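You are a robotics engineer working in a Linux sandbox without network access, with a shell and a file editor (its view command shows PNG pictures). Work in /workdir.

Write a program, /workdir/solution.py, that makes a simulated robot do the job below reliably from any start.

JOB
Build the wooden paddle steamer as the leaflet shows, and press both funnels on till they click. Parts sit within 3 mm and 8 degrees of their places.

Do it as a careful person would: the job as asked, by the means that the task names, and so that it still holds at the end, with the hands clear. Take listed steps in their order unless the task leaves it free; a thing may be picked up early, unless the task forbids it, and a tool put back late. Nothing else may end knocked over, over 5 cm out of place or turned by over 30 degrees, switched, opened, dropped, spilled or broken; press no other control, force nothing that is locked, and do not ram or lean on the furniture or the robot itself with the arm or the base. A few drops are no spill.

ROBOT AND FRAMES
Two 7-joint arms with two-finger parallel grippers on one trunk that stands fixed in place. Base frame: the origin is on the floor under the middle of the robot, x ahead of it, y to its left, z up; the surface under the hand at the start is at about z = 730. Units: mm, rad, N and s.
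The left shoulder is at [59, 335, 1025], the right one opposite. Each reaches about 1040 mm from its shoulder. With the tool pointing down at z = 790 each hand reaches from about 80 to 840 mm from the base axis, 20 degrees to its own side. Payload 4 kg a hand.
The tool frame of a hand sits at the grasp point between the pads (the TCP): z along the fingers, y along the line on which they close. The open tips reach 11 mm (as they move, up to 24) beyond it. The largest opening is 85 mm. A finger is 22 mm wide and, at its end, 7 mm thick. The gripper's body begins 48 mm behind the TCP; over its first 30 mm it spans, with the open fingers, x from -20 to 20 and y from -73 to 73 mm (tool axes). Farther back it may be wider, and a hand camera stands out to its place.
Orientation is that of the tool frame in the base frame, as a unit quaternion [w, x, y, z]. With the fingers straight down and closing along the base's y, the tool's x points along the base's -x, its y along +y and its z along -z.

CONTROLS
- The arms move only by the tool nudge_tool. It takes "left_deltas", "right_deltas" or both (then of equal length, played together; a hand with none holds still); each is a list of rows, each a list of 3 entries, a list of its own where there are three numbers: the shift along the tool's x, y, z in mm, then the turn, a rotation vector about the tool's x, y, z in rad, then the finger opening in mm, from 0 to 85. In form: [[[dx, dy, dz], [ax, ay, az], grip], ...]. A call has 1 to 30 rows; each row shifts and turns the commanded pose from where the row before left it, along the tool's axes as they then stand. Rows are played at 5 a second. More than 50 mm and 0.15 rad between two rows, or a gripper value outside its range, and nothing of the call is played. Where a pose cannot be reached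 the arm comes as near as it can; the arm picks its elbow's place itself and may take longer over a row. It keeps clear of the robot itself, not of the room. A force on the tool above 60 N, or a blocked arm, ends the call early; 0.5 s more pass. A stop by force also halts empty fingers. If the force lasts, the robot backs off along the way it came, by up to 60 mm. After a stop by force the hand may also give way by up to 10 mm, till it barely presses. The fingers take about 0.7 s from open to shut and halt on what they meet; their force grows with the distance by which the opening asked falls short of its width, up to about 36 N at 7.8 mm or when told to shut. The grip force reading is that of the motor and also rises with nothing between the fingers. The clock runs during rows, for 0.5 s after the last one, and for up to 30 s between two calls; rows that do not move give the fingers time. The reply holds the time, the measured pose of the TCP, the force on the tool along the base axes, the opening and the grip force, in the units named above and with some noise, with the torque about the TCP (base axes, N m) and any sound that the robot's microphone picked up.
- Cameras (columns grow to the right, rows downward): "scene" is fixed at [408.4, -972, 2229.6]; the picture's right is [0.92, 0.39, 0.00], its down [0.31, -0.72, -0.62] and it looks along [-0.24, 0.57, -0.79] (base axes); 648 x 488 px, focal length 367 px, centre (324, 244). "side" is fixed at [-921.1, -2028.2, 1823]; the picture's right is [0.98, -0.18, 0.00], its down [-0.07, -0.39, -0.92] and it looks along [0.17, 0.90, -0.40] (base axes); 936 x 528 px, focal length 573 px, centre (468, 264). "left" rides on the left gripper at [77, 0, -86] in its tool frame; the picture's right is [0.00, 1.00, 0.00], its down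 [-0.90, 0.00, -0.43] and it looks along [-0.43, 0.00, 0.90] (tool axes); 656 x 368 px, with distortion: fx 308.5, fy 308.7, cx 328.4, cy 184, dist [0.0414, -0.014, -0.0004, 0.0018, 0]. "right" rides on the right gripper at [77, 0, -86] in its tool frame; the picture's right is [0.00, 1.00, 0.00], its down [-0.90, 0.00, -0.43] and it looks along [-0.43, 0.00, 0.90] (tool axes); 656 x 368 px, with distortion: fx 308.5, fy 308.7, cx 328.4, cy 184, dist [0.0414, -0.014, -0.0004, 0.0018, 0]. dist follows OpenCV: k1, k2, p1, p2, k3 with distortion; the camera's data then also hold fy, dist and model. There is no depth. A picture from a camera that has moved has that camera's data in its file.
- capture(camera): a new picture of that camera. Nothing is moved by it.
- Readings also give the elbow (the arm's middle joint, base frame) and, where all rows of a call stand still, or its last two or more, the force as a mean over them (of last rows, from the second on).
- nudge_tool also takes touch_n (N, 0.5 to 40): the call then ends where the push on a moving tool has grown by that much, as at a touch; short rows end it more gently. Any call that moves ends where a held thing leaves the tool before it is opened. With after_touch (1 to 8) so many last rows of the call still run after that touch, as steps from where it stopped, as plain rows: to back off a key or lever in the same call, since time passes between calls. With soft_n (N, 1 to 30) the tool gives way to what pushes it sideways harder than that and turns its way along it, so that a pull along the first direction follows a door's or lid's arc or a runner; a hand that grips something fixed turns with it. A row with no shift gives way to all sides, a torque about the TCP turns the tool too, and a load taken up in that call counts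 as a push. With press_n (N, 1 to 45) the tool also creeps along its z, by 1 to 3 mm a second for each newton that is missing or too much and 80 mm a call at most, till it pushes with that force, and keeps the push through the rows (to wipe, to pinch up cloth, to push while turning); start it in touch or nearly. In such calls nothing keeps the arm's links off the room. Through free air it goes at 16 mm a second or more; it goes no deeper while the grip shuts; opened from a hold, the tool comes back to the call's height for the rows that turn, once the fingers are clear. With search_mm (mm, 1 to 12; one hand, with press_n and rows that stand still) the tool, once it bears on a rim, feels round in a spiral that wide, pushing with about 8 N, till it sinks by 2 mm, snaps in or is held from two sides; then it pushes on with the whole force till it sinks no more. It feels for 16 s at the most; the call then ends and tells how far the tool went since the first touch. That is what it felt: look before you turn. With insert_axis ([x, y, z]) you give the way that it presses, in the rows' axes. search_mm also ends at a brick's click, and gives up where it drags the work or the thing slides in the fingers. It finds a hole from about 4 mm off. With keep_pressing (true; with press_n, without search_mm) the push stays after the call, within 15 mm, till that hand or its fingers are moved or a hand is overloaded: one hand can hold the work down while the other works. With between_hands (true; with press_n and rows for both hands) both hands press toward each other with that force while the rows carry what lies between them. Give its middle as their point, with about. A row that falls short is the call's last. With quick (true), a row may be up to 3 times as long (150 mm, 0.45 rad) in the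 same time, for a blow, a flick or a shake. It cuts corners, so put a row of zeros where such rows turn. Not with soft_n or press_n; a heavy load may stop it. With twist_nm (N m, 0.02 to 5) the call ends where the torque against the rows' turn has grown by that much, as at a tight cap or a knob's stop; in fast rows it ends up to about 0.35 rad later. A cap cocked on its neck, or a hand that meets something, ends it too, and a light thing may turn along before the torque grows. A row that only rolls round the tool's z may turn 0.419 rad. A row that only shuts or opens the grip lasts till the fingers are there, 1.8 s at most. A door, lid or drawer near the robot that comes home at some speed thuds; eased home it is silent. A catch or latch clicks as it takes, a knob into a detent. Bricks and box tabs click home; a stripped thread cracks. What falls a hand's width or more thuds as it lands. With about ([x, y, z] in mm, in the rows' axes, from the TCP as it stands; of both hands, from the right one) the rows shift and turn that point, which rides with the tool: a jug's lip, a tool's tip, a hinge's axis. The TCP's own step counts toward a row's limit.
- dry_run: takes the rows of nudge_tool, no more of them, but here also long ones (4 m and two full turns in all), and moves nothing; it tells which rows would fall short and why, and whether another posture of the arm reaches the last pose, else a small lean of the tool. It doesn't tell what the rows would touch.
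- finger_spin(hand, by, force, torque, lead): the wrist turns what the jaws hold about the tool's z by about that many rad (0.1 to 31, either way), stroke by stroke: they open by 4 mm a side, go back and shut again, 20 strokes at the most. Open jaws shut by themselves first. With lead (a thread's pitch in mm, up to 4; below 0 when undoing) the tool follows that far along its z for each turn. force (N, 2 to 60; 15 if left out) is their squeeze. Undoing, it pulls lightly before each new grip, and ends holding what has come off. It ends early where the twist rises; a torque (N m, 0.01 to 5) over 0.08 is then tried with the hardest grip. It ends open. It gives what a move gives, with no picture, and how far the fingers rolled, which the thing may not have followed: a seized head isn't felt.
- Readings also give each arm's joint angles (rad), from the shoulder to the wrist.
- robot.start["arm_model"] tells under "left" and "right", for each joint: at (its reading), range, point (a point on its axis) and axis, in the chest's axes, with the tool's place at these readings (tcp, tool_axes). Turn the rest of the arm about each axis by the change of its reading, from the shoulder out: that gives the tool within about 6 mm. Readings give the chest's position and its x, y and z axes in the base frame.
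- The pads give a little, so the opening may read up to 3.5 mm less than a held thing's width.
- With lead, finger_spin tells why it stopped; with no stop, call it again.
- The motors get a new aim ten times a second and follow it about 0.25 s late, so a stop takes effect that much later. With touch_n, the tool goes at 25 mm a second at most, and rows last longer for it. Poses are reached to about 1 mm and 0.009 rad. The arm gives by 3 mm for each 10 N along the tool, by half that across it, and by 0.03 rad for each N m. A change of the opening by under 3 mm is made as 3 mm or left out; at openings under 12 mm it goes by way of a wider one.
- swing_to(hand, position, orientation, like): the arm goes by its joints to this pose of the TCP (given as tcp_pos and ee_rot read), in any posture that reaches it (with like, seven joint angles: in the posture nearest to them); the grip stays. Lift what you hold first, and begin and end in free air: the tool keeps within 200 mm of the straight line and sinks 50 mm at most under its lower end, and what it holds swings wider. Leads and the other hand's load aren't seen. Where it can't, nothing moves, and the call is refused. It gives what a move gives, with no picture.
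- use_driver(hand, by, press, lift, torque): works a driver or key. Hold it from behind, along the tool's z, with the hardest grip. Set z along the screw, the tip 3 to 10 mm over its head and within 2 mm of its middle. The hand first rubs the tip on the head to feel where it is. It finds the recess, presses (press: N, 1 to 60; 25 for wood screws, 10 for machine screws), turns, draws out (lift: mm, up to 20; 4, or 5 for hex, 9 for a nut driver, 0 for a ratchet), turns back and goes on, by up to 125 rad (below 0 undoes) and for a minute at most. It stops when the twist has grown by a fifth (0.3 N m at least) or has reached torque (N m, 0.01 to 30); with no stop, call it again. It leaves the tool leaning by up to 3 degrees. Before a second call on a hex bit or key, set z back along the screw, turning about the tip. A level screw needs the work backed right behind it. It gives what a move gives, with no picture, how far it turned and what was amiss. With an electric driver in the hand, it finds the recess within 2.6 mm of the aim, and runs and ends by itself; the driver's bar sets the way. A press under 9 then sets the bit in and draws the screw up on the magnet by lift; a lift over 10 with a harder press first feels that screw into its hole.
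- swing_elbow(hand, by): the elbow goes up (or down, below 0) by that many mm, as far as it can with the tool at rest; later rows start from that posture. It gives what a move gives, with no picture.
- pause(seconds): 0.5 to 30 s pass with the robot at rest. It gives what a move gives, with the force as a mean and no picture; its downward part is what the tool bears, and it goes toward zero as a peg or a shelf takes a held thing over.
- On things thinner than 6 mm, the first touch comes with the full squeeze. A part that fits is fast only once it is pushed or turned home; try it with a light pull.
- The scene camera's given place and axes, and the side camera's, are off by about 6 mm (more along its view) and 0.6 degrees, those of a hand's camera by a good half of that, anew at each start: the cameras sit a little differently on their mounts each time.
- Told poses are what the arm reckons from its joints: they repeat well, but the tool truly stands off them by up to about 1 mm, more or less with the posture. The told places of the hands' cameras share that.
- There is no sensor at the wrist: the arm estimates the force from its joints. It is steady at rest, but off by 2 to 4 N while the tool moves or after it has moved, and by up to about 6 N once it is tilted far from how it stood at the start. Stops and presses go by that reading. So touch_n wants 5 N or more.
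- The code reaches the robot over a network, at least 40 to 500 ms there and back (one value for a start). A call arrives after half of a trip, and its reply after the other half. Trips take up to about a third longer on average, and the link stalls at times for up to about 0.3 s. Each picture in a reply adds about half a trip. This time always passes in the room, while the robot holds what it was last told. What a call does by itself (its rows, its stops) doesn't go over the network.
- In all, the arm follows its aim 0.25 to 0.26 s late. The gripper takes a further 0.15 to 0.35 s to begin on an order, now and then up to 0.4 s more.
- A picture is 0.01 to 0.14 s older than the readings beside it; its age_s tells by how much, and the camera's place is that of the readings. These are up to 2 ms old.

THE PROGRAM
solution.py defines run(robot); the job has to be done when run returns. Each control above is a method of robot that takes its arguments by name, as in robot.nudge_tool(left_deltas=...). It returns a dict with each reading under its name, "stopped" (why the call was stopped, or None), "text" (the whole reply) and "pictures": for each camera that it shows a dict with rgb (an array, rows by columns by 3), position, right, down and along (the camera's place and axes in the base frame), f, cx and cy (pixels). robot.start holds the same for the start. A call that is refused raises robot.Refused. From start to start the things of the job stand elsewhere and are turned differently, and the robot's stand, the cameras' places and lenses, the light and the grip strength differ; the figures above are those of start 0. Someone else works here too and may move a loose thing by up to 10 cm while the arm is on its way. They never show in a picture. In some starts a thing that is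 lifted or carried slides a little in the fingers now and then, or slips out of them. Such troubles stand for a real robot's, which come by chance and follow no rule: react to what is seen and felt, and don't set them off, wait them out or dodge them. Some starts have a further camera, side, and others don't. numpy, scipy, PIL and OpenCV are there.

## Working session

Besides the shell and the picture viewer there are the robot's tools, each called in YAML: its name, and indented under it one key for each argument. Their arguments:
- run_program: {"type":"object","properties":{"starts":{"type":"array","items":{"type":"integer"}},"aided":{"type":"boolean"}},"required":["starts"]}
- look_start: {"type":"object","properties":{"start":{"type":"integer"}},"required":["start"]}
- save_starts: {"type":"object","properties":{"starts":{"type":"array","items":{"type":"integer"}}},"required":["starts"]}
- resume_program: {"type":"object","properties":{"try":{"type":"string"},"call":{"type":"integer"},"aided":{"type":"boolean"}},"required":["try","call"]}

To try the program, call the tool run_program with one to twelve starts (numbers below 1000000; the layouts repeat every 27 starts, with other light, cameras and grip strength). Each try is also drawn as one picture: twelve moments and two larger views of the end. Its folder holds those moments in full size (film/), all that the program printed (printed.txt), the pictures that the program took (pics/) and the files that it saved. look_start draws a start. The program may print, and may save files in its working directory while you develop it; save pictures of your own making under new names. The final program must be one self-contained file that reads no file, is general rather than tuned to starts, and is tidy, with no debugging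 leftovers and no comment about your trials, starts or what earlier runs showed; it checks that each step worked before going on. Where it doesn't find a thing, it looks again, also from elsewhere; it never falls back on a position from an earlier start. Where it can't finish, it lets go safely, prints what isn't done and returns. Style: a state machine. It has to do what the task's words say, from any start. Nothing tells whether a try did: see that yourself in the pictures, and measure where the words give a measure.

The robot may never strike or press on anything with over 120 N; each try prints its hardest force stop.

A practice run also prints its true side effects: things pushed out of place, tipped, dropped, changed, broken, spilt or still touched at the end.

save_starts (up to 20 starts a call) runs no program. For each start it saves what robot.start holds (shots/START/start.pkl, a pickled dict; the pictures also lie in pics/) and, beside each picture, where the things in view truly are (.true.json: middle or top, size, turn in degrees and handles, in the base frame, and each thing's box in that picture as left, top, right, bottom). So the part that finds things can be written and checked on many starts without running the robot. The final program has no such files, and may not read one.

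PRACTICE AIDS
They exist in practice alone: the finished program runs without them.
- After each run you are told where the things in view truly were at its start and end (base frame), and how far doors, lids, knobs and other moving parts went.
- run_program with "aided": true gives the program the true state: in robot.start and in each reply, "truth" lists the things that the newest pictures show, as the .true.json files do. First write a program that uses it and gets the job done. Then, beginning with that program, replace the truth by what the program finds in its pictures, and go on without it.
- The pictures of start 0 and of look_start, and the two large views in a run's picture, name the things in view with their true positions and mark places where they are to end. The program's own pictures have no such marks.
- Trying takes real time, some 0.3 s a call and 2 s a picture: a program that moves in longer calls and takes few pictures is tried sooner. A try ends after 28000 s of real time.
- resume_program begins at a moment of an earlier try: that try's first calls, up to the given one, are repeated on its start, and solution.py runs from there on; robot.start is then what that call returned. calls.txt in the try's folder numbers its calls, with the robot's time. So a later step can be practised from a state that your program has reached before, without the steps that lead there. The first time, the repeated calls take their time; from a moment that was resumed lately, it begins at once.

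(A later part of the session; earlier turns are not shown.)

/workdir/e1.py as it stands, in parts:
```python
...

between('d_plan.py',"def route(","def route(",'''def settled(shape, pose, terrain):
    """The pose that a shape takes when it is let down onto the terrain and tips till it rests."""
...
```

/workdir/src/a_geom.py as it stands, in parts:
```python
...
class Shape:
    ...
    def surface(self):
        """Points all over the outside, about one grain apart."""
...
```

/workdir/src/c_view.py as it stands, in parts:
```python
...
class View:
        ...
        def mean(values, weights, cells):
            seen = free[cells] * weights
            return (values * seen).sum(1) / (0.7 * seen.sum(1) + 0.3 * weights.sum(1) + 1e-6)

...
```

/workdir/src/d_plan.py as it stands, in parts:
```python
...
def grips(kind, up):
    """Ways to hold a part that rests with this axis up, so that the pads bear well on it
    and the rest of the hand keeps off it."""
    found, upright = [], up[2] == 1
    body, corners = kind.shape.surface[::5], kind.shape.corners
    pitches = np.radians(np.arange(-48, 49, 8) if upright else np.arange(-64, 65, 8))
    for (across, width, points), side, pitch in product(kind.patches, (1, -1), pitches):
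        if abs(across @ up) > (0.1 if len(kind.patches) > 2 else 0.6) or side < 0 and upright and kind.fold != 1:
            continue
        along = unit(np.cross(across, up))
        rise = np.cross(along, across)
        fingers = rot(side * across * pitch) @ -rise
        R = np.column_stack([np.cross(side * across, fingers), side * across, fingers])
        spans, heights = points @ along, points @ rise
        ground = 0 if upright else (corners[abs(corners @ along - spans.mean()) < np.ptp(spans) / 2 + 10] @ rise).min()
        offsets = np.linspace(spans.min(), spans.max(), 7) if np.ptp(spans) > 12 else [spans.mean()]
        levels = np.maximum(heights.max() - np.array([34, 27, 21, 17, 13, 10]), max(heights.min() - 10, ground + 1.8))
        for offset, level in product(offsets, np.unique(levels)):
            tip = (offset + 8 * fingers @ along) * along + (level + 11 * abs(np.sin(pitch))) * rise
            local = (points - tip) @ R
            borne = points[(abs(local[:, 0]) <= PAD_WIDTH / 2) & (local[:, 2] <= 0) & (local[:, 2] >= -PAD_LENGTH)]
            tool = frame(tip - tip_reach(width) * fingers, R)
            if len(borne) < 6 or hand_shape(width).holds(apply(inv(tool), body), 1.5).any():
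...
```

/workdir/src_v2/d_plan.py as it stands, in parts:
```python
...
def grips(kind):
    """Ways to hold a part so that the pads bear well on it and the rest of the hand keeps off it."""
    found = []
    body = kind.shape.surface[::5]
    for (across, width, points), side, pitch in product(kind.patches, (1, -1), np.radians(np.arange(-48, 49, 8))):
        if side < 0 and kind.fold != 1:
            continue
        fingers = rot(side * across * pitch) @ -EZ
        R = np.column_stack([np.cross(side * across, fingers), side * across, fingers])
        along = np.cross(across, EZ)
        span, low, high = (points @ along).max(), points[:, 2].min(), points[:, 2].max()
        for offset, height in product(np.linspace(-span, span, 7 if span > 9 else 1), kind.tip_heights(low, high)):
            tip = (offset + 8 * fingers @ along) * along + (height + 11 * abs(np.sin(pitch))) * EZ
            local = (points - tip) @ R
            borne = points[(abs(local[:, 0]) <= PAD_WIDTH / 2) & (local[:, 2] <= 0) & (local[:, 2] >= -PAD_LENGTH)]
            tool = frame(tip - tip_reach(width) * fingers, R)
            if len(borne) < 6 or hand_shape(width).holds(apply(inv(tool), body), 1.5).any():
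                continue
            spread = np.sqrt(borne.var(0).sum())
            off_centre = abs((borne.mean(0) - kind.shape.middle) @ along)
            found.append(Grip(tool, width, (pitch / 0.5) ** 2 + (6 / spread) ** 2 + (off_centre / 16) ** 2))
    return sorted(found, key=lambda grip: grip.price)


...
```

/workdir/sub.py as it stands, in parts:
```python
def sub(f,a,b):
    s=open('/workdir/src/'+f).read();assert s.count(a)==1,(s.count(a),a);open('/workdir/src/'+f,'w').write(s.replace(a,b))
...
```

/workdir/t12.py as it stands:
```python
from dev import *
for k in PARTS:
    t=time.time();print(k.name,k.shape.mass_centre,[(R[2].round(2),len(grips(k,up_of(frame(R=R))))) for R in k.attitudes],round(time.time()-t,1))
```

```bash
cd /workdir && cat src/z_dev.py dev.py rep.py tr.py sub.py lg.py vw.py calls.py
```

```text
import pickle, time, traceback
np.set_printoptions(suppress=True, linewidth=200, precision=2)
LAST, LOG, VERBOSE = {}, [], []
CLOCK = [0, 0.0]
def note(*a):
    line = " ".join(map(str, [f"[{CLOCK[0]} {CLOCK[1]:.0f}s]"] + [round(float(x), 2) if isinstance(x, (float, np.floating)) else x for x in a]))
    LOG.append(line)
    if VERBOSE or str(a[0]).startswith(("TROUBLE", "END")): print(line[:170], flush=True)
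def show(T):
    return "(%.1f %.1f %.1f|%.1f %.1f %.1f)" % (*T[:3, 3], *np.degrees(rotvec(T[:3, :3])))
def extra(reply):
    known = ("time_s", "left_", "right_", "chest", "truth", "left joints", "right joints")
    return [l[:110] for l in reply["text"].splitlines() if l.strip() and not l.startswith(known)]
class recorded:
    log = []
    def __init__(s, robot):
        s.robot, s.start, s.Refused = robot, robot.start, robot.Refused
        s.keep("start", {}, robot.start)
    def keep(s, name, args, reply):
        r = dict(reply)
        r["pictures"] = {c: {k: v for k, v in p.items() if k != "rgb"} for c, p in (reply.get("pictures") or {}).items()}
        s.log.append((name, args, r))
    def __getattr__(s, name):
        def call(**args):
            reply = getattr(s.robot, name)(**args)
            CLOCK[0] += 1; CLOCK[1] = reply.get("time_s", CLOCK[1])
            LAST.clear(); LAST.update(reply)
            s.keep(name, args, reply)
            if name == "nudge_tool" and ("heard" in reply or any(w in reply["text"].lower() for w in ("reach", "left the", "short"))): note("!", extra(reply))
            return reply
        return call
KEPT = dict(views={}, fits={})
def keep_fits():
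    global agreement
    names = {id(k.shape): k.name for k in list(PARTS) + [HULL, BOARD, HOLDER, LEAFLET_STAND]}
    ag, lk = agreement, Arm.look
    def agreement(shape, T, view, others):
        r = ag(shape, T, view, others)
        KEPT["fits"].setdefault(CLOCK[0], []).append((names[id(shape)], T, view.number, [(names[id(a)], b) for a, b in others], r))
        return r
    def look(arm):
        v = lk(arm); v.number = CLOCK[0]
        KEPT["views"][v.number] = dict(arm=arm.name, mount=arm.mount, told=arm.told_mount, width=min(round(arm.width), 85), tint=arm.board_tint, pose=arm.pose)
        return v
    Arm.look = look
_run = run
def run(robot):
    t = time.process_time()
    keep_fits()
    try:
        _run(robot)
    except Exception:
        print(traceback.format_exc()[-900:])
    finally:
        note("END cpu", round(time.process_time() - t))
        pickle.dump(recorded.log, open("rec.pkl", "wb"))
        open("log.txt", "w").write("\n".join(LOG) + "\n")
        pickle.dump(KEPT, open("kept.pkl", "wb"))
import glob,pickle,json,sys,time
for _f in sorted(glob.glob('/workdir/src/[a-z]_*.py')): exec(compile(open(_f).read(),_f,'exec'))
from show import montage
from rundir import rundir
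VERBOSE.append(1)
np.set_printoptions(suppress=True,linewidth=170,precision=2)
MOUNT = frame((77, 0, -86), rot(-EY * 0.445) @ np.array([[0, -1, 0], [1, 0, 0], [0, 0, 1.0]]))
class FakeArm:
    def __init__(s,name): s.name=name;s.width=85;s.told_mount=MOUNT.copy();s.mount=MOUNT.copy();s.board_tint=np.array([-.22,.25,2.1])
KINDS={'steamer hull':HULL,'saloon block':SALOON,'sun deck':SUN_DECK,'wheelhouse':WHEELHOUSE,'paddle box':PADDLE_BOX,'lifeboat':LIFEBOAT,'capstan':CAPSTAN,'mast':MAST,'flagstaff':FLAGSTAFF,'steamer funnel':FUNNEL,'mast holder':HOLDER,'steamer project board':BOARD}
def truth(n):
    out=[]
    for cam in('scene','side','left','right'):
        try: L=json.load(open(f'/workdir/shots/{n}/pics/000_{cam}.true.json'))['things']
        except FileNotFoundError: continue
        for t in L:
            if t['name'] not in KINDS: continue
            k=KINDS[t['name']];c=np.array(t['centre']);a=np.radians(t['yaw'])
            T=planar(c[0],c[1],761 if k in(MAST,FLAGSTAFF) else 739,a)
            if k is FLAGSTAFF: T=T@frame((8.4,0,0))
            if not any(k is k2 and apart(T,T2)[0]<3 for k2,T2 in out): out.append((k,T))
    return out
def overlay(v,items,sc=2,others=None):
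    im=cv2.resize(np.clip(v.rgb,0,255).astype(np.uint8),None,fx=sc,fy=sc,interpolation=cv2.INTER_CUBIC)
    for sh,T in items:
        k=v.edges(sh,T,[o for o in (items if others is None else others) if o[1] is not T])
        for q in v.project(apply(T,sh.points[k])): cv2.circle(im,tuple(np.round(((q+.5)*sc-.5)*8).astype(int)),7,(255,0,255),-1,cv2.LINE_AA,3)
    return im
def run_views(run):
    arms={h:FakeArm(h) for h in('left','right')};V=[]
    for p in pickle.load(open(f'/workdir/runs/{run}/mypics.pkl','rb')):
        a=arms[p['cam']];a.width=p.get('w',85);V.append(View(p,a))
    return V,arms
def shot_views(n):
    s=pickle.load(open(f'/workdir/shots/{n}/start.pkl','rb'))
    return [View(s['pictures'][h],FakeArm(h)) for h in('left','right')],s
def fake_arms():
    A=[FakeArm('left'),FakeArm('right')]
    for a,g in zip(A,(1,-1)): a.shoulder=np.array([60,330*g,1025.])
    return A
def layout(n):
    H=[T for k,T in truth(n) if k is HULL][0];H0=[T for k,T in truth(0) if k is HULL][0]
    return [(k,H@inv(H0)@T) for k,T in truth(0)]+[(LEAFLET_STAND,H@frame((0,231.7,-9)))],H
ALL={k.name:k for k in list(PARTS)+[HULL,BOARD,HOLDER,LEAFLET_STAND]}
class Cache:
    def __init__(s,run):
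        s.v={}
        if run==12: s.d=pickle.load(open(f'/workdir/cache{run}.pkl','rb'));return
        d=rundir(run);s.d=pickle.load(open(d+'/kept.pkl','rb'));s.log=pickle.load(open(d+'/rec.pkl','rb'))
        F=[f for f in sorted(glob.glob(d+'/pics/*.png'),key=lambda f:int(f.split('/')[-1].split('_')[0])) if '/000' not in f]
        for i,(n,a,r) in enumerate(s.log):
            for c,p in r['pictures'].items():
                if i:
                    f=F.pop(0)
                    if i in s.d['views']: s.d['views'][i].update(p=p,file=f)
        first=min([c for c in s.d['fits'] if any(f[0]=='saloon block' for f in s.d['fits'][c])]+[10**6])
        for c,v in s.d['views'].items():
            later=[w for e,w in s.d['views'].items() if e>first and w['arm']==v['arm']]
            if later: v['mount']=later[0]['mount']
    def view(s,c):
        if c not in s.v:
            d=s.d['views'][c];a=FakeArm(d['arm']);a.mount=d['mount'];a.told_mount=d['told'];a.width=d['width'];a.board_tint=d["tint"] if d["tint"][2]<3.5 else a.board_tint
            s.v[c]=View(dict(d['p'],rgb=cv2.imread(d['file'])[:,:,::-1].copy()),a)
        return s.v[c]
    def get(s,c,name):
        n,T,vc,o,r=[f for f in s.d['fits'][c] if f[0]==name][-1]
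        return s.view(vc),T,[(ALL[a].shape,b) for a,b in o]
def zoom(v,sh,T,o=(),sc=3,pad=12,label='',dots=True):
    uv=v.project(apply(T,sh.corners));a=np.clip(uv.min(0)-pad,0,v.size).astype(int)*sc;b=np.clip(uv.max(0)+pad,0,v.size).astype(int)*sc
    keep=v.rgb;v.rgb=255*(np.clip(v.rgb,0,255)/255)**.7
    im=overlay(v,[(sh,T)] if dots else [],sc,o)[a[1]:b[1],a[0]:b[0]].copy();v.rgb=keep
    if im.size==0: im=np.zeros((30,30,3),np.uint8)
    cv2.putText(im,label,(3,16),0,.55,(255,255,0),2);return im
def identify(build,par,free,obs,reaches=(6,5,4,3,3,2,2,2)):
    """obs: list of [view,T,others,spread(6),axes]"""
    par=dict(par);par0=dict(par);ch=[np.zeros(6) for o in obs]
    for reach in reaches:
        sh=build(par);a,b=(np.array([l[i] for l in sh.lines]) for i in(0,1))
        cnt=np.maximum(1,np.round(np.linalg.norm(b-a,axis=1)/sh.spacing)).astype(int);kk=np.repeat(np.arange(len(a)),cnt);t=np.concatenate([(np.arange(c)+.5)/c for c in cnt])[:,None]
        dP=[]
        for n in free:
            s2=build({**par,n:par[n]+1e-3});a2,b2=(np.array([l[i] for l in s2.lines]) for i in(0,1));dP.append((a2[kk]*(1-t)+b2[kk]*t-sh.points)/1e-3)
        dP=np.array(dP);N=len(free)+6*len(obs);A=np.zeros((N,N));B=np.zeros(N);res=[]
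        A[range(len(free)),range(len(free))]=1/9;B[:len(free)]=[(par0[n]-par[n])/9 for n in free]
        for i,(v,T,o,sp,ax) in enumerate(obs):
            k=v.edges(sh,T,o);P,pull,off,st=v.measure(sh,T,k,reach);J=np.zeros((len(k),N));q=slice(len(free)+6*i,len(free)+6*i+6)
            J[:,:len(free)]=np.einsum('pkj,kj->kp',dP[:,k],pull@T[:3,:3]);J[:,q]=np.c_[pull,np.cross(P-apply(T,sh.middle),pull)]
            w=edge_weights(sh,k,off,st,reach);A+=J.T@(J*w[:,None]);B+=J.T@(w*off);res.append(np.sqrt((w*off**2).sum()/w.sum()))
            both=np.kron(np.eye(2),ax);pr=both@np.diag(np.array(sp,float)**-2)@both.T;A[q,q]+=pr;B[q]-=pr@ch[i]
        d=np.linalg.solve(A,B);sd=np.sqrt(np.diag(np.linalg.inv(A)))
        for j,n in enumerate(free): par[n]+=d[j]
        for i,o in enumerate(obs):
            e=d[len(free)+6*i:][:6];ch[i]+=e;o[1]=twisted(o[1],e,apply(o[1],sh.middle))
    print('res',np.array(res));print(', '.join(f'{n}={par[n]:.3f}({sd[j]:.2f})' for j,n in enumerate(free)));print(np.array(ch)*[1,1,1,57,57,57])
    return par
"""usage: from rep import *; job=replay(run, upto)"""
from dev import *
from rundir import rundir
class Stop(BaseException): pass
class Replay:
    replay=True
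    class Refused(Exception): pass
    def __init__(s,run,upto=10**9):
        s.dir=rundir(run);s.log=pickle.load(open(s.dir+'/rec.pkl','rb'));s.i=0;s.upto=upto
        F=sorted(glob.glob(s.dir+'/pics/*.png'),key=lambda f:int(f.split('/')[-1].split('_')[0]));F=[f for f in F if not f.split('/')[-1].startswith('000')]
        s.files={}
        for i,(n,a,r) in enumerate(s.log):
            for c in r['pictures']: s.files[i,c]=s.dir+f'/pics/000_{c}.png' if i==0 else F.pop(0)
        s.start=s.get(0)
    def get(s,i):
        r=dict(s.log[i][2]);r['pictures']={c:dict(p,rgb=cv2.imread(s.files[i,c])[:,:,::-1].copy()) for c,p in r['pictures'].items()};return r
    def __getattr__(s,name):
        def call(**a):
            if name=='dry_run' and (s.i+1>=len(s.log) or s.log[s.i+1][0]!='dry_run'): return {'text':'every row is in reach','stopped':None}
            s.i+=1
            while name!='dry_run' and s.i<len(s.log) and s.log[s.i][0]=='dry_run': s.i+=1
            if s.i>min(s.upto,len(s.log)-1): raise Stop()
            if s.log[s.i][0]!=name: print('DIVERGED at',s.i,name,s.log[s.i][0]);raise Stop()
            CLOCK[0]=s.i-1
            return s.get(s.i)
        return call
VIEWS={};FITS={}
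_look=Arm.look
def look(self):
    v=_look(self);VIEWS[CLOCK[0]]=v;return v
Arm.look=look
_ag=agreement
import dev
def agreement(shape,T,view,others):
    r=_ag(shape,T,view,others);FITS.setdefault(CLOCK[0],[]).append((shape,T,view,others,r));return r
dev.agreement=agreement
JOB=[]
_init=Job.__init__
def init(s,r): _init(s,r);JOB.append(s)
Job.__init__=init
def replay(run,upto=10**9):
    JOB.clear()
    try: dev._run(Replay(run,upto))
    except (Stop,AttributeError): pass
    return JOB[0]
def crop(c,shape=None,sc=3,pad=25,both=True):
    sh,T,v,o,r=[f for f in FITS[c] if shape is None or f[0] is shape][-1]
    uv=v.project(apply(T,sh.corners));a=np.clip(uv.min(0)-pad,0,v.size).astype(int)*sc;b=np.clip(uv.max(0)+pad,0,v.size).astype(int)*sc
    v2=type('V',(),{})();g=np.clip(255*(np.clip(v.rgb,0,255)/255)**.7,0,255);keep=v.rgb;v.rgb=g
    im=overlay(v,[(sh,T)],sc,o)[a[1]:b[1],a[0]:b[0]].copy();v.rgb=keep
    cv2.putText(im,'%d %.2f'%(c,r[0]),(3,16),0,.55,(255,255,0),2);return im
if __name__=='__main__': replay(sys.argv[1],int(sys.argv[2]) if len(sys.argv)>2 else 10**9)
from dev import *
import re
TN={'steamer funnel':'funnel','steamer hull':'hull','steamer project board':'board'}
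def truths(C,c,name):
    t=C.log[c][2].get('truth') or []
    if isinstance(t,dict): t=t.get('things',[])
    return [x for x in t if TN.get(x['name'],x['name'])==name]
def held_events(run):
    C=Cache(run);L=open(rundir(run)+'/log.txt').read().splitlines();out=[]
    for l in L:
        c=int(l[1:].split()[0])
        if ' == ' in l: name=re.search(r'== (.*) (left|right)',l)[1]
        if '] width' in l: ref=c+1
        if '] held ' in l and c in C.d['fits']: out.append((name,ref,c,l))
    return C,out
def in_tool(C,c,name):
    v=C.d['views'][c];T=truths(C,c,name)
    if not T: return None
    t=min(T,key=lambda t:np.linalg.norm(t['centre']-v['pose'][:3,3]))
    return apply(inv(v['pose']),t['centre']),t['tilt'],t['yaw']
if __name__=='__main__':
  for run in sys.argv[1:]:
    C,E=held_events(run)
    for name,ref,c,l in E:
        a,b=in_tool(C,ref,name),in_tool(C,c,name)
        if a is None or b is None: print(run,c,name,'no truth');continue
        m=re.search(r'held (\S+) (\(.*?\)) (\S+) (\(.*?\))',l);d=b[0]-a[0]
        if np.linalg.norm(d)>1.8 or float(m[3])>1.12*float(m[1]) or b[1]>1: print(run,c,name,'true',d.round(1),'tilt',b[1],'|',m[1],m[3],m[4])
def sub(f,a,b):
    s=open('/workdir/src/'+f).read();assert s.count(a)==1,(s.count(a),a);open('/workdir/src/'+f,'w').write(s.replace(a,b))
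def between(f,a,b,new):
    s=open('/workdir/src/'+f).read();i=s.index(a);j=s.index(b,i) if b else len(s);open('/workdir/src/'+f,'w').write(s[:i]+new+s[j:])
import sys,re
from rundir import rundir
a,b=(int(x) for x in sys.argv[2:4]) if len(sys.argv)>2 else (0,10**6)
for l in open(rundir(sys.argv[1])+'/log.txt'):
    m=re.match(r'\[(\d+) ',l)
    if m and a<=int(m[1])<=b and (len(sys.argv)<5 or re.search(sys.argv[4],l)): print(l.rstrip()[:190])
"""vw.py RUN calls cols scale [gamma] : raw pictures by call number"""
from dev import *
C=Cache(sys.argv[1]);ims=[]
for c in eval(sys.argv[2]):
    if c in C.d['views']:
        im=cv2.imread(C.d['views'][c]['file'])[:,:,::-1].copy();im=(255*(im/255)**float(sys.argv[5] if len(sys.argv)>5 else .75)).astype(np.uint8)
        cv2.putText(im,str(c),(5,20),0,.7,(255,255,0),2);ims.append(im)
montage(ims,int(sys.argv[3]),float(sys.argv[4]))
from rundir import rundir
import pickle,sys,glob,numpy as np
L=pickle.load(open(rundir(sys.argv[1])+'/rec.pkl','rb'))
for i in eval(sys.argv[2]):
    if i>=len(L): break
    n,a,r=L[i]
    if n!='nudge_tool': print(i,n,r['text'][:100] if n=='dry_run' else '');continue
    h='left' if 'left_deltas' in a else 'right';rows=a[h+'_deltas']
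    print(i,r['time_s'],h,len(rows),'rows g',rows[-1][2],{k:np.round(v,2) for k,v in a.items() if 'deltas' not in k},r[h+'_tcp_pos'],'F',r[h+'_wrist_force'],'M',r[h+'_moment'],'w',r[h+'_grip_width'],r[h+'_grasp_force'],(r['stopped'] or '')[:70],[k+':'+str(r[k]) for k in r if 'sound' in k or 'heard' in k], r[h+'_joint angles'] if len(sys.argv)>3 else '')
```

View /workdir/start0/pics/000_right.png

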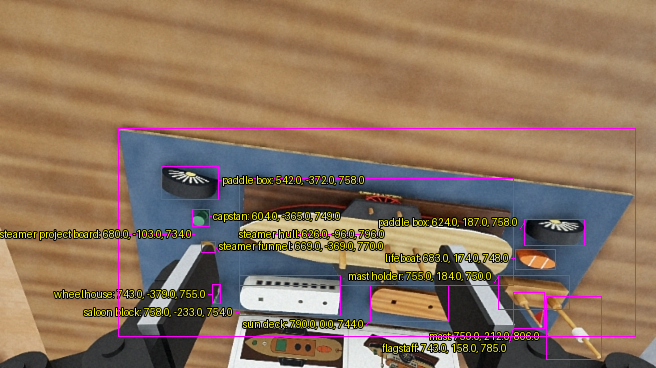

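```bash
cd /workdir && ls runs && python lg.py 15.7 | cut -c1-170 | head -120; cat rundir.py show.py
```

```text
002_start1
004_start0
005_start0
006_start0
007_start0
008_start0
009_start0
010_start0
011_start0
012_start0
013_start1
013_start2
013_start3
013_start4
014_start1
014_start2
014_start3
014_start4
014_start5
014_start6
015_start10
015_start11
015_start12
015_start13
015_start14
015_start7
015_start8
015_start9
[7 17s] board [684. -31.] [753. 319.] 86
[7 17s] search hull [0.62 0.3  0.29 0.03 0.03]
[7 17s] search leaflet [0.67 0.   0.   0.   0.  ]
[16 35s] right mount [ 77.91   0.77 -87.54] [-0.09 -0.29 -0.02] hull (627.6 -28.7 738.5|0.1 0.0 -93.7) [array([0.61, 0.88]), array([0.74, 0.59]), array([0.69, 0.7 ]), arr
[30 60s] left mount [ 75.67  -0.71 -87.52] [0.27 0.03 0.04] hull (628.4 -29.5 737.4|0.0 0.1 -93.9) [array([0.66, 0.94]), array([0.79, 0.68]), array([0.79, 0.7 ]), array([
[30 60s] search saloon block [0.9  0.88 0.78 0.63 0.61 0.6 ]
[30 60s] search wheelhouse [0.86 0.78 0.73 0.45 0.36 0.35]
[30 60s] search funnel [0.68 0.67 0.66 0.64 0.61 0.45]
[30 60s] search paddle box [0.76 0.63 0.63 0.61 0.51 0.5 ]
[30 60s] search capstan [0.91 0.57 0.5  0.18 0.18 0.11]
[30 60s] search lifeboat [0.72 0.56 0.56 0.15 0.14 0.14]
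[30 60s] search sun deck [0.66 0.62 0.62 0.38 0.38 0.37]
[30 60s] search mast holder [0.78 0.68 0.58 0.41 0.39 0.35]
[30 60s] search mast [0.71 0.65 0.61 0.32 0.28 0.12]
[30 60s] search flagstaff [0.52 0.51 0.46 0.44 0.37 0.33]
[30 60s] == saloon block right 1.3 w 50 pitch 16 [ 3.52  0.   24.79] 66 60
[37 97s] close look 0.96 0.94 (0.5 0.2 -0.0|-0.0 -0.0 -0.1)
[40 102s] at take (0.5 -0.1 -0.9|0.3 -0.1 -0.2) 0.97 0.78 (-0.1 0.0 -0.4|0.0 -0.1 0.0)
[41 105s] width 49.9 [-0.1 -0.4  1.1]
[45 109s] held 0.96 (-0.1 -0.2 0.4|-0.1 0.0 0.2) 0.97 (-0.1 -0.2 0.5|-0.1 0.0 0.2)
[45 109s]    hull [0.55 0.07] (-0.5 -1.0 0.1|-0.0 0.0 0.1) off (-0.1 1.3 85.3|0.5 -0.0 -0.7)
[47 111s] held 0.97 (-0.1 -0.2 0.4|-0.1 0.0 0.2) 0.97 (-0.1 -0.2 0.4|-0.1 0.0 0.2)
[47 111s]    hull [0.58 0.08] (0.2 0.1 0.2|-0.0 0.0 0.1) off (-0.1 -0.1 66.8|-0.1 -0.1 -0.2)
[48 118s] insert False [0.27 0.33 0.34] [ 1.6 -2.2  5.2]
[49 119s] push 12 {}  [ 0.2 -2.1 11.1] 816.3
[49 119s] left [0.37 0.33 0.24]
[52 123s] verify [0.99 0.96] (0.3 0.1 -0.0|0.1 -0.1 0.3)
[52 123s] == sun deck right 6.5 w 56 pitch 48 [ 8.62  0.   23.09] 72 66
[57 128s] close look 0.91 0.75 (-1.3 -1.1 1.1|-0.0 -0.0 0.3)
[60 134s] at take (-0.3 -0.5 0.3|0.2 -0.4 -0.2) 0.89 0.72 (-0.5 0.1 0.1|-0.0 0.0 -0.0)
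[61 136s] width 56.0 [ 1.5 -0.2  1.8]
[65 141s] held 0.85 (-0.3 -0.2 0.4|-0.2 -0.0 0.2) 0.87 (-0.5 -0.2 0.4|-0.2 0.1 0.2)
[65 141s]    hull [0.66 0.1 ] (-0.8 0.3 0.1|0.0 0.0 0.0) off (0.9 -0.3 55.8|-0.1 0.1 -0.2)
[67 143s] held 0.84 (-0.2 -0.2 0.4|-0.2 -0.1 0.2) 0.84 (-0.4 -0.2 0.5|-0.2 0.1 0.1)
[67 143s]    hull [0.71 0.16] (0.1 0.1 -0.1|-0.0 0.0 -0.0) off (0.2 -0.2 36.9|-0.1 0.0 -0.1)
[68 149s] insert False [ 0.5   0.17 -0.4 ] [ 1.7 -2.9  5.7]
[69 150s] push 12 {}  [ 0.1 -3.9 12.6] 844.5
[69 150s] left [ 0.5   0.17 -0.4 ]
[72 154s] verify [0.46 0.73] (-0.7 0.1 -0.9|-0.1 -0.3 -0.1)
[72 154s] == funnel right 0.4 w 26 pitch 0 [ 0.    0.   50.63] 42 36
[77 162s] close look 0.65 1.0 (-1.1 1.5 0.3|0.1 -0.0 -0.2)
[80 167s] at take (-0.0 -0.2 0.7|-0.2 -0.1 0.1) 0.66 1.0 (-0.0 0.0 0.1|0.1 -0.0 -0.1)
[81 169s] width 25.9 [-1.1 -1.4  1.9]
[85 174s] held 0.69 (0.2 -0.2 0.2|0.1 -0.2 -0.0) 0.69 (0.2 -0.2 0.2|0.1 -0.3 -0.0)
[85 174s]    hull [0.65 0.65] (0.6 -1.1 0.0|-0.0 -0.0 -0.0) off (-1.5 -0.7 45.8|0.2 -0.3 0.0)
[87 176s] held 0.57 (0.2 -0.2 0.2|0.0 -0.2 -0.0) 0.56 (0.2 -0.2 0.2|0.0 -0.3 -0.0)
[87 176s]    hull [0.65 0.64] (0.1 -0.1 0.0|-0.0 -0.0 0.0) off (0.1 0.3 27.4|-0.0 0.5 0.0)
[88 181s] insert False [0.17 0.26 0.81] [ 0.7 -3.2  7.4]
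[89 182s] push 12 {}  [-0.5 -4.  11.2] 881.4
[89 182s] left [0.17 0.26 0.61]
[90 184s] ! ['heard: snap']
[90 184s] push 20 {}  [-3.5 -6.  19. ] 880.5
[93 188s] verify [0.48 1.  ] (1.2 -0.4 -1.0|-0.4 -0.5 0.2)
[93 188s] == funnel left 0.9 w 26 pitch 16 [ 4.31  0.   52.75] 42 36
[100 199s] close look 0.61 1.0 (-0.9 0.4 0.2|0.1 -0.0 0.4)
[103 204s] at take (-0.0 -0.5 -0.1|-0.1 -0.3 -0.2) 0.72 1.0 (-0.1 0.1 0.2|0.0 -0.0 -1.0)
[104 206s] width 25.9 [0.1 1.4 0.3]
[108 212s] held 0.58 (-0.3 0.1 -0.0|0.1 -0.1 0.0) 0.59 (-0.2 0.1 -0.1|0.1 -0.2 0.0)
[108 212s]    hull [0.56 0.46] (0.3 0.9 -0.5|-0.0 -0.0 -0.3) off (0.6 -2.2 46.4|0.1 0.0 -0.0)
[110 213s] held 0.54 (-0.2 0.1 -0.1|0.1 -0.1 0.0) 0.55 (0.0 0.1 -0.3|0.0 -0.8 0.0)
[110 213s]    hull [0.67 0.44] (0.2 0.0 -0.0|-0.0 0.0 -0.0) off (-0.3 -0.0 27.2|0.1 0.1 -0.0)
[111 218s] insert False [ 0.6  -0.22  2.02] [-3.7  1.4  3.2]
[112 220s] push 12 {}  [-5.8  2.3 12.3] 887.4
[112 220s] left [ 0.7  -0.22  1.92]
[113 222s] push 20 {}  [-7.8  3.5 18.8] 886.4
[116 225s] verify [0.61 1.  ] (0.3 0.4 0.5|0.2 0.3 0.2)
[121 234s] ! ['heard: snap']
[121 234s] push 20 {}  [-4.6  2.1 18.4] 917.2
[122 235s] == wheelhouse right 1.1 w 40 pitch 8 [ 1.99  0.   50.61] 56 50
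[129 245s] close look 0.79 1.0 (-0.5 -0.2 0.2|0.0 -0.1 0.2)
[132 251s] at take (-0.9 0.7 0.6|0.3 0.0 -0.0) 0.68 1.0 (0.0 -0.0 -0.0|0.0 -0.1 -0.4)
[133 253s] width 40.0 [ 2.  -3.2  2.8]
[137 258s] held 0.62 (-0.0 0.1 1.2|-0.1 -0.6 0.0) 0.68 (0.5 -0.0 1.6|-0.1 -1.7 0.1)
[137 258s]    hull [0.7  0.59] (-0.9 -1.2 0.7|0.0 0.0 0.3) off (-0.8 0.3 38.9|0.1 -0.5 -0.3)
[139 260s] held 0.64 (-0.1 0.0 1.2|-0.1 -0.5 0.0) 0.71 (0.4 -0.1 1.7|-0.2 -1.6 0.1)
[139 260s]    hull [0.69 0.56] (0.0 0.1 0.0|0.0 0.0 -0.0) off (-0.2 0.5 20.7|0.1 0.1 -0.3)
[140 264s] insert False [-0.62 -0.28 -0.47] [ 0.5 -1.9  4.5]
[141 266s] push 12 {}  [-2.5 -3.7 12.3] 879.7
[141 266s] left [-0.32 -0.38 -0.67]
[144 269s] verify [0.72 1.  ] (0.3 -0.3 0.5|-0.3 0.3 0.4)
[144 269s] == paddle box right 4.8 w 76 pitch -8 [ 0.    4.19 17.36] 85 85
[149 281s] close look 0.64 1.0 (0.7 1.2 0.5|0.1 0.0 0.8)
[152 286s] at take (-0.7 0.8 0.2|-0.1 0.1 0.3) 0.76 1.0 (0.2 -0.5 0.5|0.1 -0.1 -0.3)
[153 289s] width 76.0 [ 0.1 -3.   4.1]
[158 299s] held 0.42 (-0.4 -0.0 0.3|0.0 -0.1 -0.1) 0.42 (-0.4 -0.0 0.3|0.0 -0.1 -0.1)
[158 299s]    hull [0. 0.] (0.0 0.0 0.0|0.0 0.0 0.0) off (0.6 0.1 32.9|0.2 0.1 -0.0)
[160 301s] held 0.22 (-0.3 -0.0 0.3|0.0 0.1 -0.0) 0.22 (-0.4 -0.0 0.4|0.1 0.1 -0.1)
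[160 301s]    hull [0. 0.] (0.0 0.0 0.0|0.0 0.0 0.0) off (0.1 -0.2 14.2|0.0 0.0 -0.1)
[161 305s] insert False [0.69 0.35 0.95] [-1.7 -4.6  7.2]
[162 306s] push 12 {}  [-3.1 -5.  10.7] 808.2
[162 306s] left [0.79 0.45 0.75]
[165 310s] verify [0.67 0.57] (0.1 0.6 1.2|-0.6 0.0 0.1)
[165 310s] == paddle box left 3.5 w 76 pitch 16 [ 0.   -1.7  18.45] 85 85
[173 327s] close look 0.62 1.0 (1.7 0.4 0.7|-0.1 0.0 0.2)
[176 332s] at take (0.3 -0.5 0.0|-0.1 -0.2 0.1) 0.68 1.0 (0.3 0.0 0.1|0.0 -0.0 -0.2)
[177 334s] width 76.0 [-1.4 -0.1  0.9]
[181 339s] held 0.53 (-0.3 -0.0 0.7|-0.1 -0.2 0.0) 0.53 (-0.3 -0.0 0.7|-0.1 -0.3 0.0)
[181 339s]    hull [0.65 0.29] (0.7 -0.5 -0.5|0.0 0.0 -0.4) off (-0.9 1.4 33.9|-0.2 -0.5 0.7)
[183 341s] held 0.53 (-0.3 -0.0 0.7|-0.1 -0.3 0.0) 0.53 (-0.3 -0.0 0.7|-0.1 -0.3 0.0)
[183 341s]    hull [0.65 0.16] (0.1 -0.1 -0.1|0.0 -0.0 0.0) off (-0.7 0.3 13.5|0.1 0.1 -0.4)
[184 345s] insert False [ 0.42 -0.18  1.53] [-1.2  2.5  4.6]
[185 346s] push 12 {}  [-2.6  4.  11.6] 809.5
[185 346s] left [ 0.72 -0.28  1.33]
[188 350s] verify [0.54 1.  ] (0.0 0.2 1.4|-0.1 -0.1 0.3)
[188 350s] == capstan right 1.8 w 18 pitch 0 [ 0.    0.   25.81] 34 28
[195 364s] close look 0.51 1.0 (-0.0 -0.7 -0.0|-0.0 0.0 -0.2)
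[198 369s] at take (0.3 -0.3 -0.2|0.2 0.4 -0.1) 0.28 1.0 (0.0 0.2 0.1|-0.0 0.0 -0.1)
[199 371s] width 17.9 [-0.1 -0.9  3.1]
[203 375s] held 0.22 (0.0 0.0 0.4|-0.0 -0.2 -0.0) 0.24 (-0.1 -0.0 0.7|-0.0 -0.9 -0.0)
[203 375s]    hull [0.82 0.26] (-0.6 -0.7 0.7|-0.0 -0.0 0.1) off (1.7 0.7 34.4|0.3 0.1 -0.0)
[205 378s] held 0.2 (0.0 -0.1 0.4|-0.0 -0.2 0.0) 0.21 (-0.1 -0.1 0.7|-0.0 -0.7 0.0)
[205 378s]    hull [0.79 0.23] (-0.2 0.0 0.3|0.0 -0.0 0.0) off (0.0 0.5 16.5|-0.0 -0.2 -0.0)
[206 381s] insert False [ 0.57 -0.47 -1.91] [ 1.4 -3.8  4.3]
[207 383s] push 12 {}  [-1.1 -4.7 11.4] 816.4
[207 383s] left [ 0.67 -0.47 -2.01]
[210 387s] verify [0.34 1.  ] (-0.6 -0.0 -0.5|0.4 1.0 -0.1)
[210 387s] == lifeboat left 5.2 w 24 pitch -24 [-12.41   0.    31.17] 40 34
[217 399s] close look 0.69 1.0 (0.1 0.3 0.1|-0.0 0.1 -0.1)
[220 405s] at take (-0.4 -0.6 0.4|0.1 -0.5 -0.1) 0.58 0.68 (1.0 0.1 -0.5|-0.0 -0.0 -0.0)
[221 407s] width 23.7 [-0.9  1.6 -1.3]
import glob
def rundir(r):
    r=str(r);a,_,b=r.partition('.')
    return sorted(glob.glob(f'/workdir/runs/{int(a):03d}_start{b or "*"}'))[0]
import sys,pickle,numpy as np,cv2
def montage(ims,cols,scale=1,rot=False,out='v/a.png'):
    L=[]
    for i,im in enumerate(ims):
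        if rot: im=im[::-1,::-1]
        im=cv2.resize(np.ascontiguousarray(im),None,fx=scale,fy=scale,interpolation=cv2.INTER_CUBIC)
        L.append(im)
    H=max(i.shape[0] for i in L);W=max(i.shape[1] for i in L)
    rows=(len(L)+cols-1)//cols
    M=np.zeros((rows*H,cols*W,3),np.uint8)
    for i,im in enumerate(L): M[i//cols*H:i//cols*H+im.shape[0],i%cols*W:i%cols*W+im.shape[1]]=im
    cv2.imwrite(out,M[:,:,::-1])
if __name__=='__main__':
    P=pickle.load(open(sys.argv[1]+'/mypics.pkl','rb'))
    idx=eval(sys.argv[2]); 
    montage([P[i]['rgb'] for i in idx],int(sys.argv[3]),float(sys.argv[4]),len(sys.argv)>5 and sys.argv[5]=='r', sys.argv[6] if len(sys.argv)>6 else 'v/a.png')
```

```bash
cd /workdir && cat > e2.py <<'E'
from sub import *
sub('d_plan.py','''    body, corners = kind.shape.surface[::5], kind.shape.corners
''','''    body = kind.shape.surface[::5]
''')
sub('d_plan.py','(corners[abs(corners @ along - spans.mean()) < np.ptp(spans) / 2 + 10] @ rise).min()','(body[abs(body @ along - spans.mean()) < np.ptp(spans) / 2 + 10] @ rise).min()')
E
python e2.py && python t12.py
```

```text
saloon block [-0.  0. 15.] [(array([-0.,  0.,  1.]), 1092), (array([-0., -1.,  0.]), 0), (array([-0.,  1.,  0.]), 0), (array([-0.,  0., -1.]), 1319)] 2.8
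wheelhouse [ 0.    0.   16.12] [(array([-0.,  0.,  1.]), 182), (array([1.  , 0.  , 0.07]), 204), (array([-0.,  0., -1.]), 14)] 0.2
funnel [ 0.    0.   30.95] [(array([-0.,  0.,  1.]), 78), (array([1., 0., 0.]), 238), (array([-0.,  0., -1.]), 204)] 0.3
paddle box [ 0.  0. 19.] [(array([-0.,  0.,  1.]), 621), (array([-0.,  1.,  0.]), 136), (array([-0.11,  0.  , -0.99]), 2136)] 1.4
capstan [ 0.   0.  10.2] [(array([-0.,  0.,  1.]), 52), (array([1., 0., 0.]), 238), (array([-0.,  0., -1.]), 136)] 0.1
lifeboat [0. 0. 9.] [(array([-0.,  0.,  1.]), 78), (array([ 0.08, -1.  ,  0.03]), 34), (array([-0.,  0., -1.]), 102)] 0.1
sun deck [-0.  0.  5.] [(array([-0.,  0.,  1.]), 182), (array([-0.,  0., -1.]), 232)] 0.5
mast [ 0.    0.   44.57] [(array([1.  , 0.  , 0.02]), 440)] 0.3
flagstaff [-1.03  0.   15.85] [(array([0.95, 0.  , 0.31]), 232), (array([ 0.25, -0.97,  0.  ]), 428), (array([0.25, 0.97, 0.  ]), 428), (array([-0.61,  0.79,  0.  ]), 208), (array([-0.61, -0.79,  0.  ]), 208), (array([-0.99, -0.13,  0.  ]), 214)] 0.5
```

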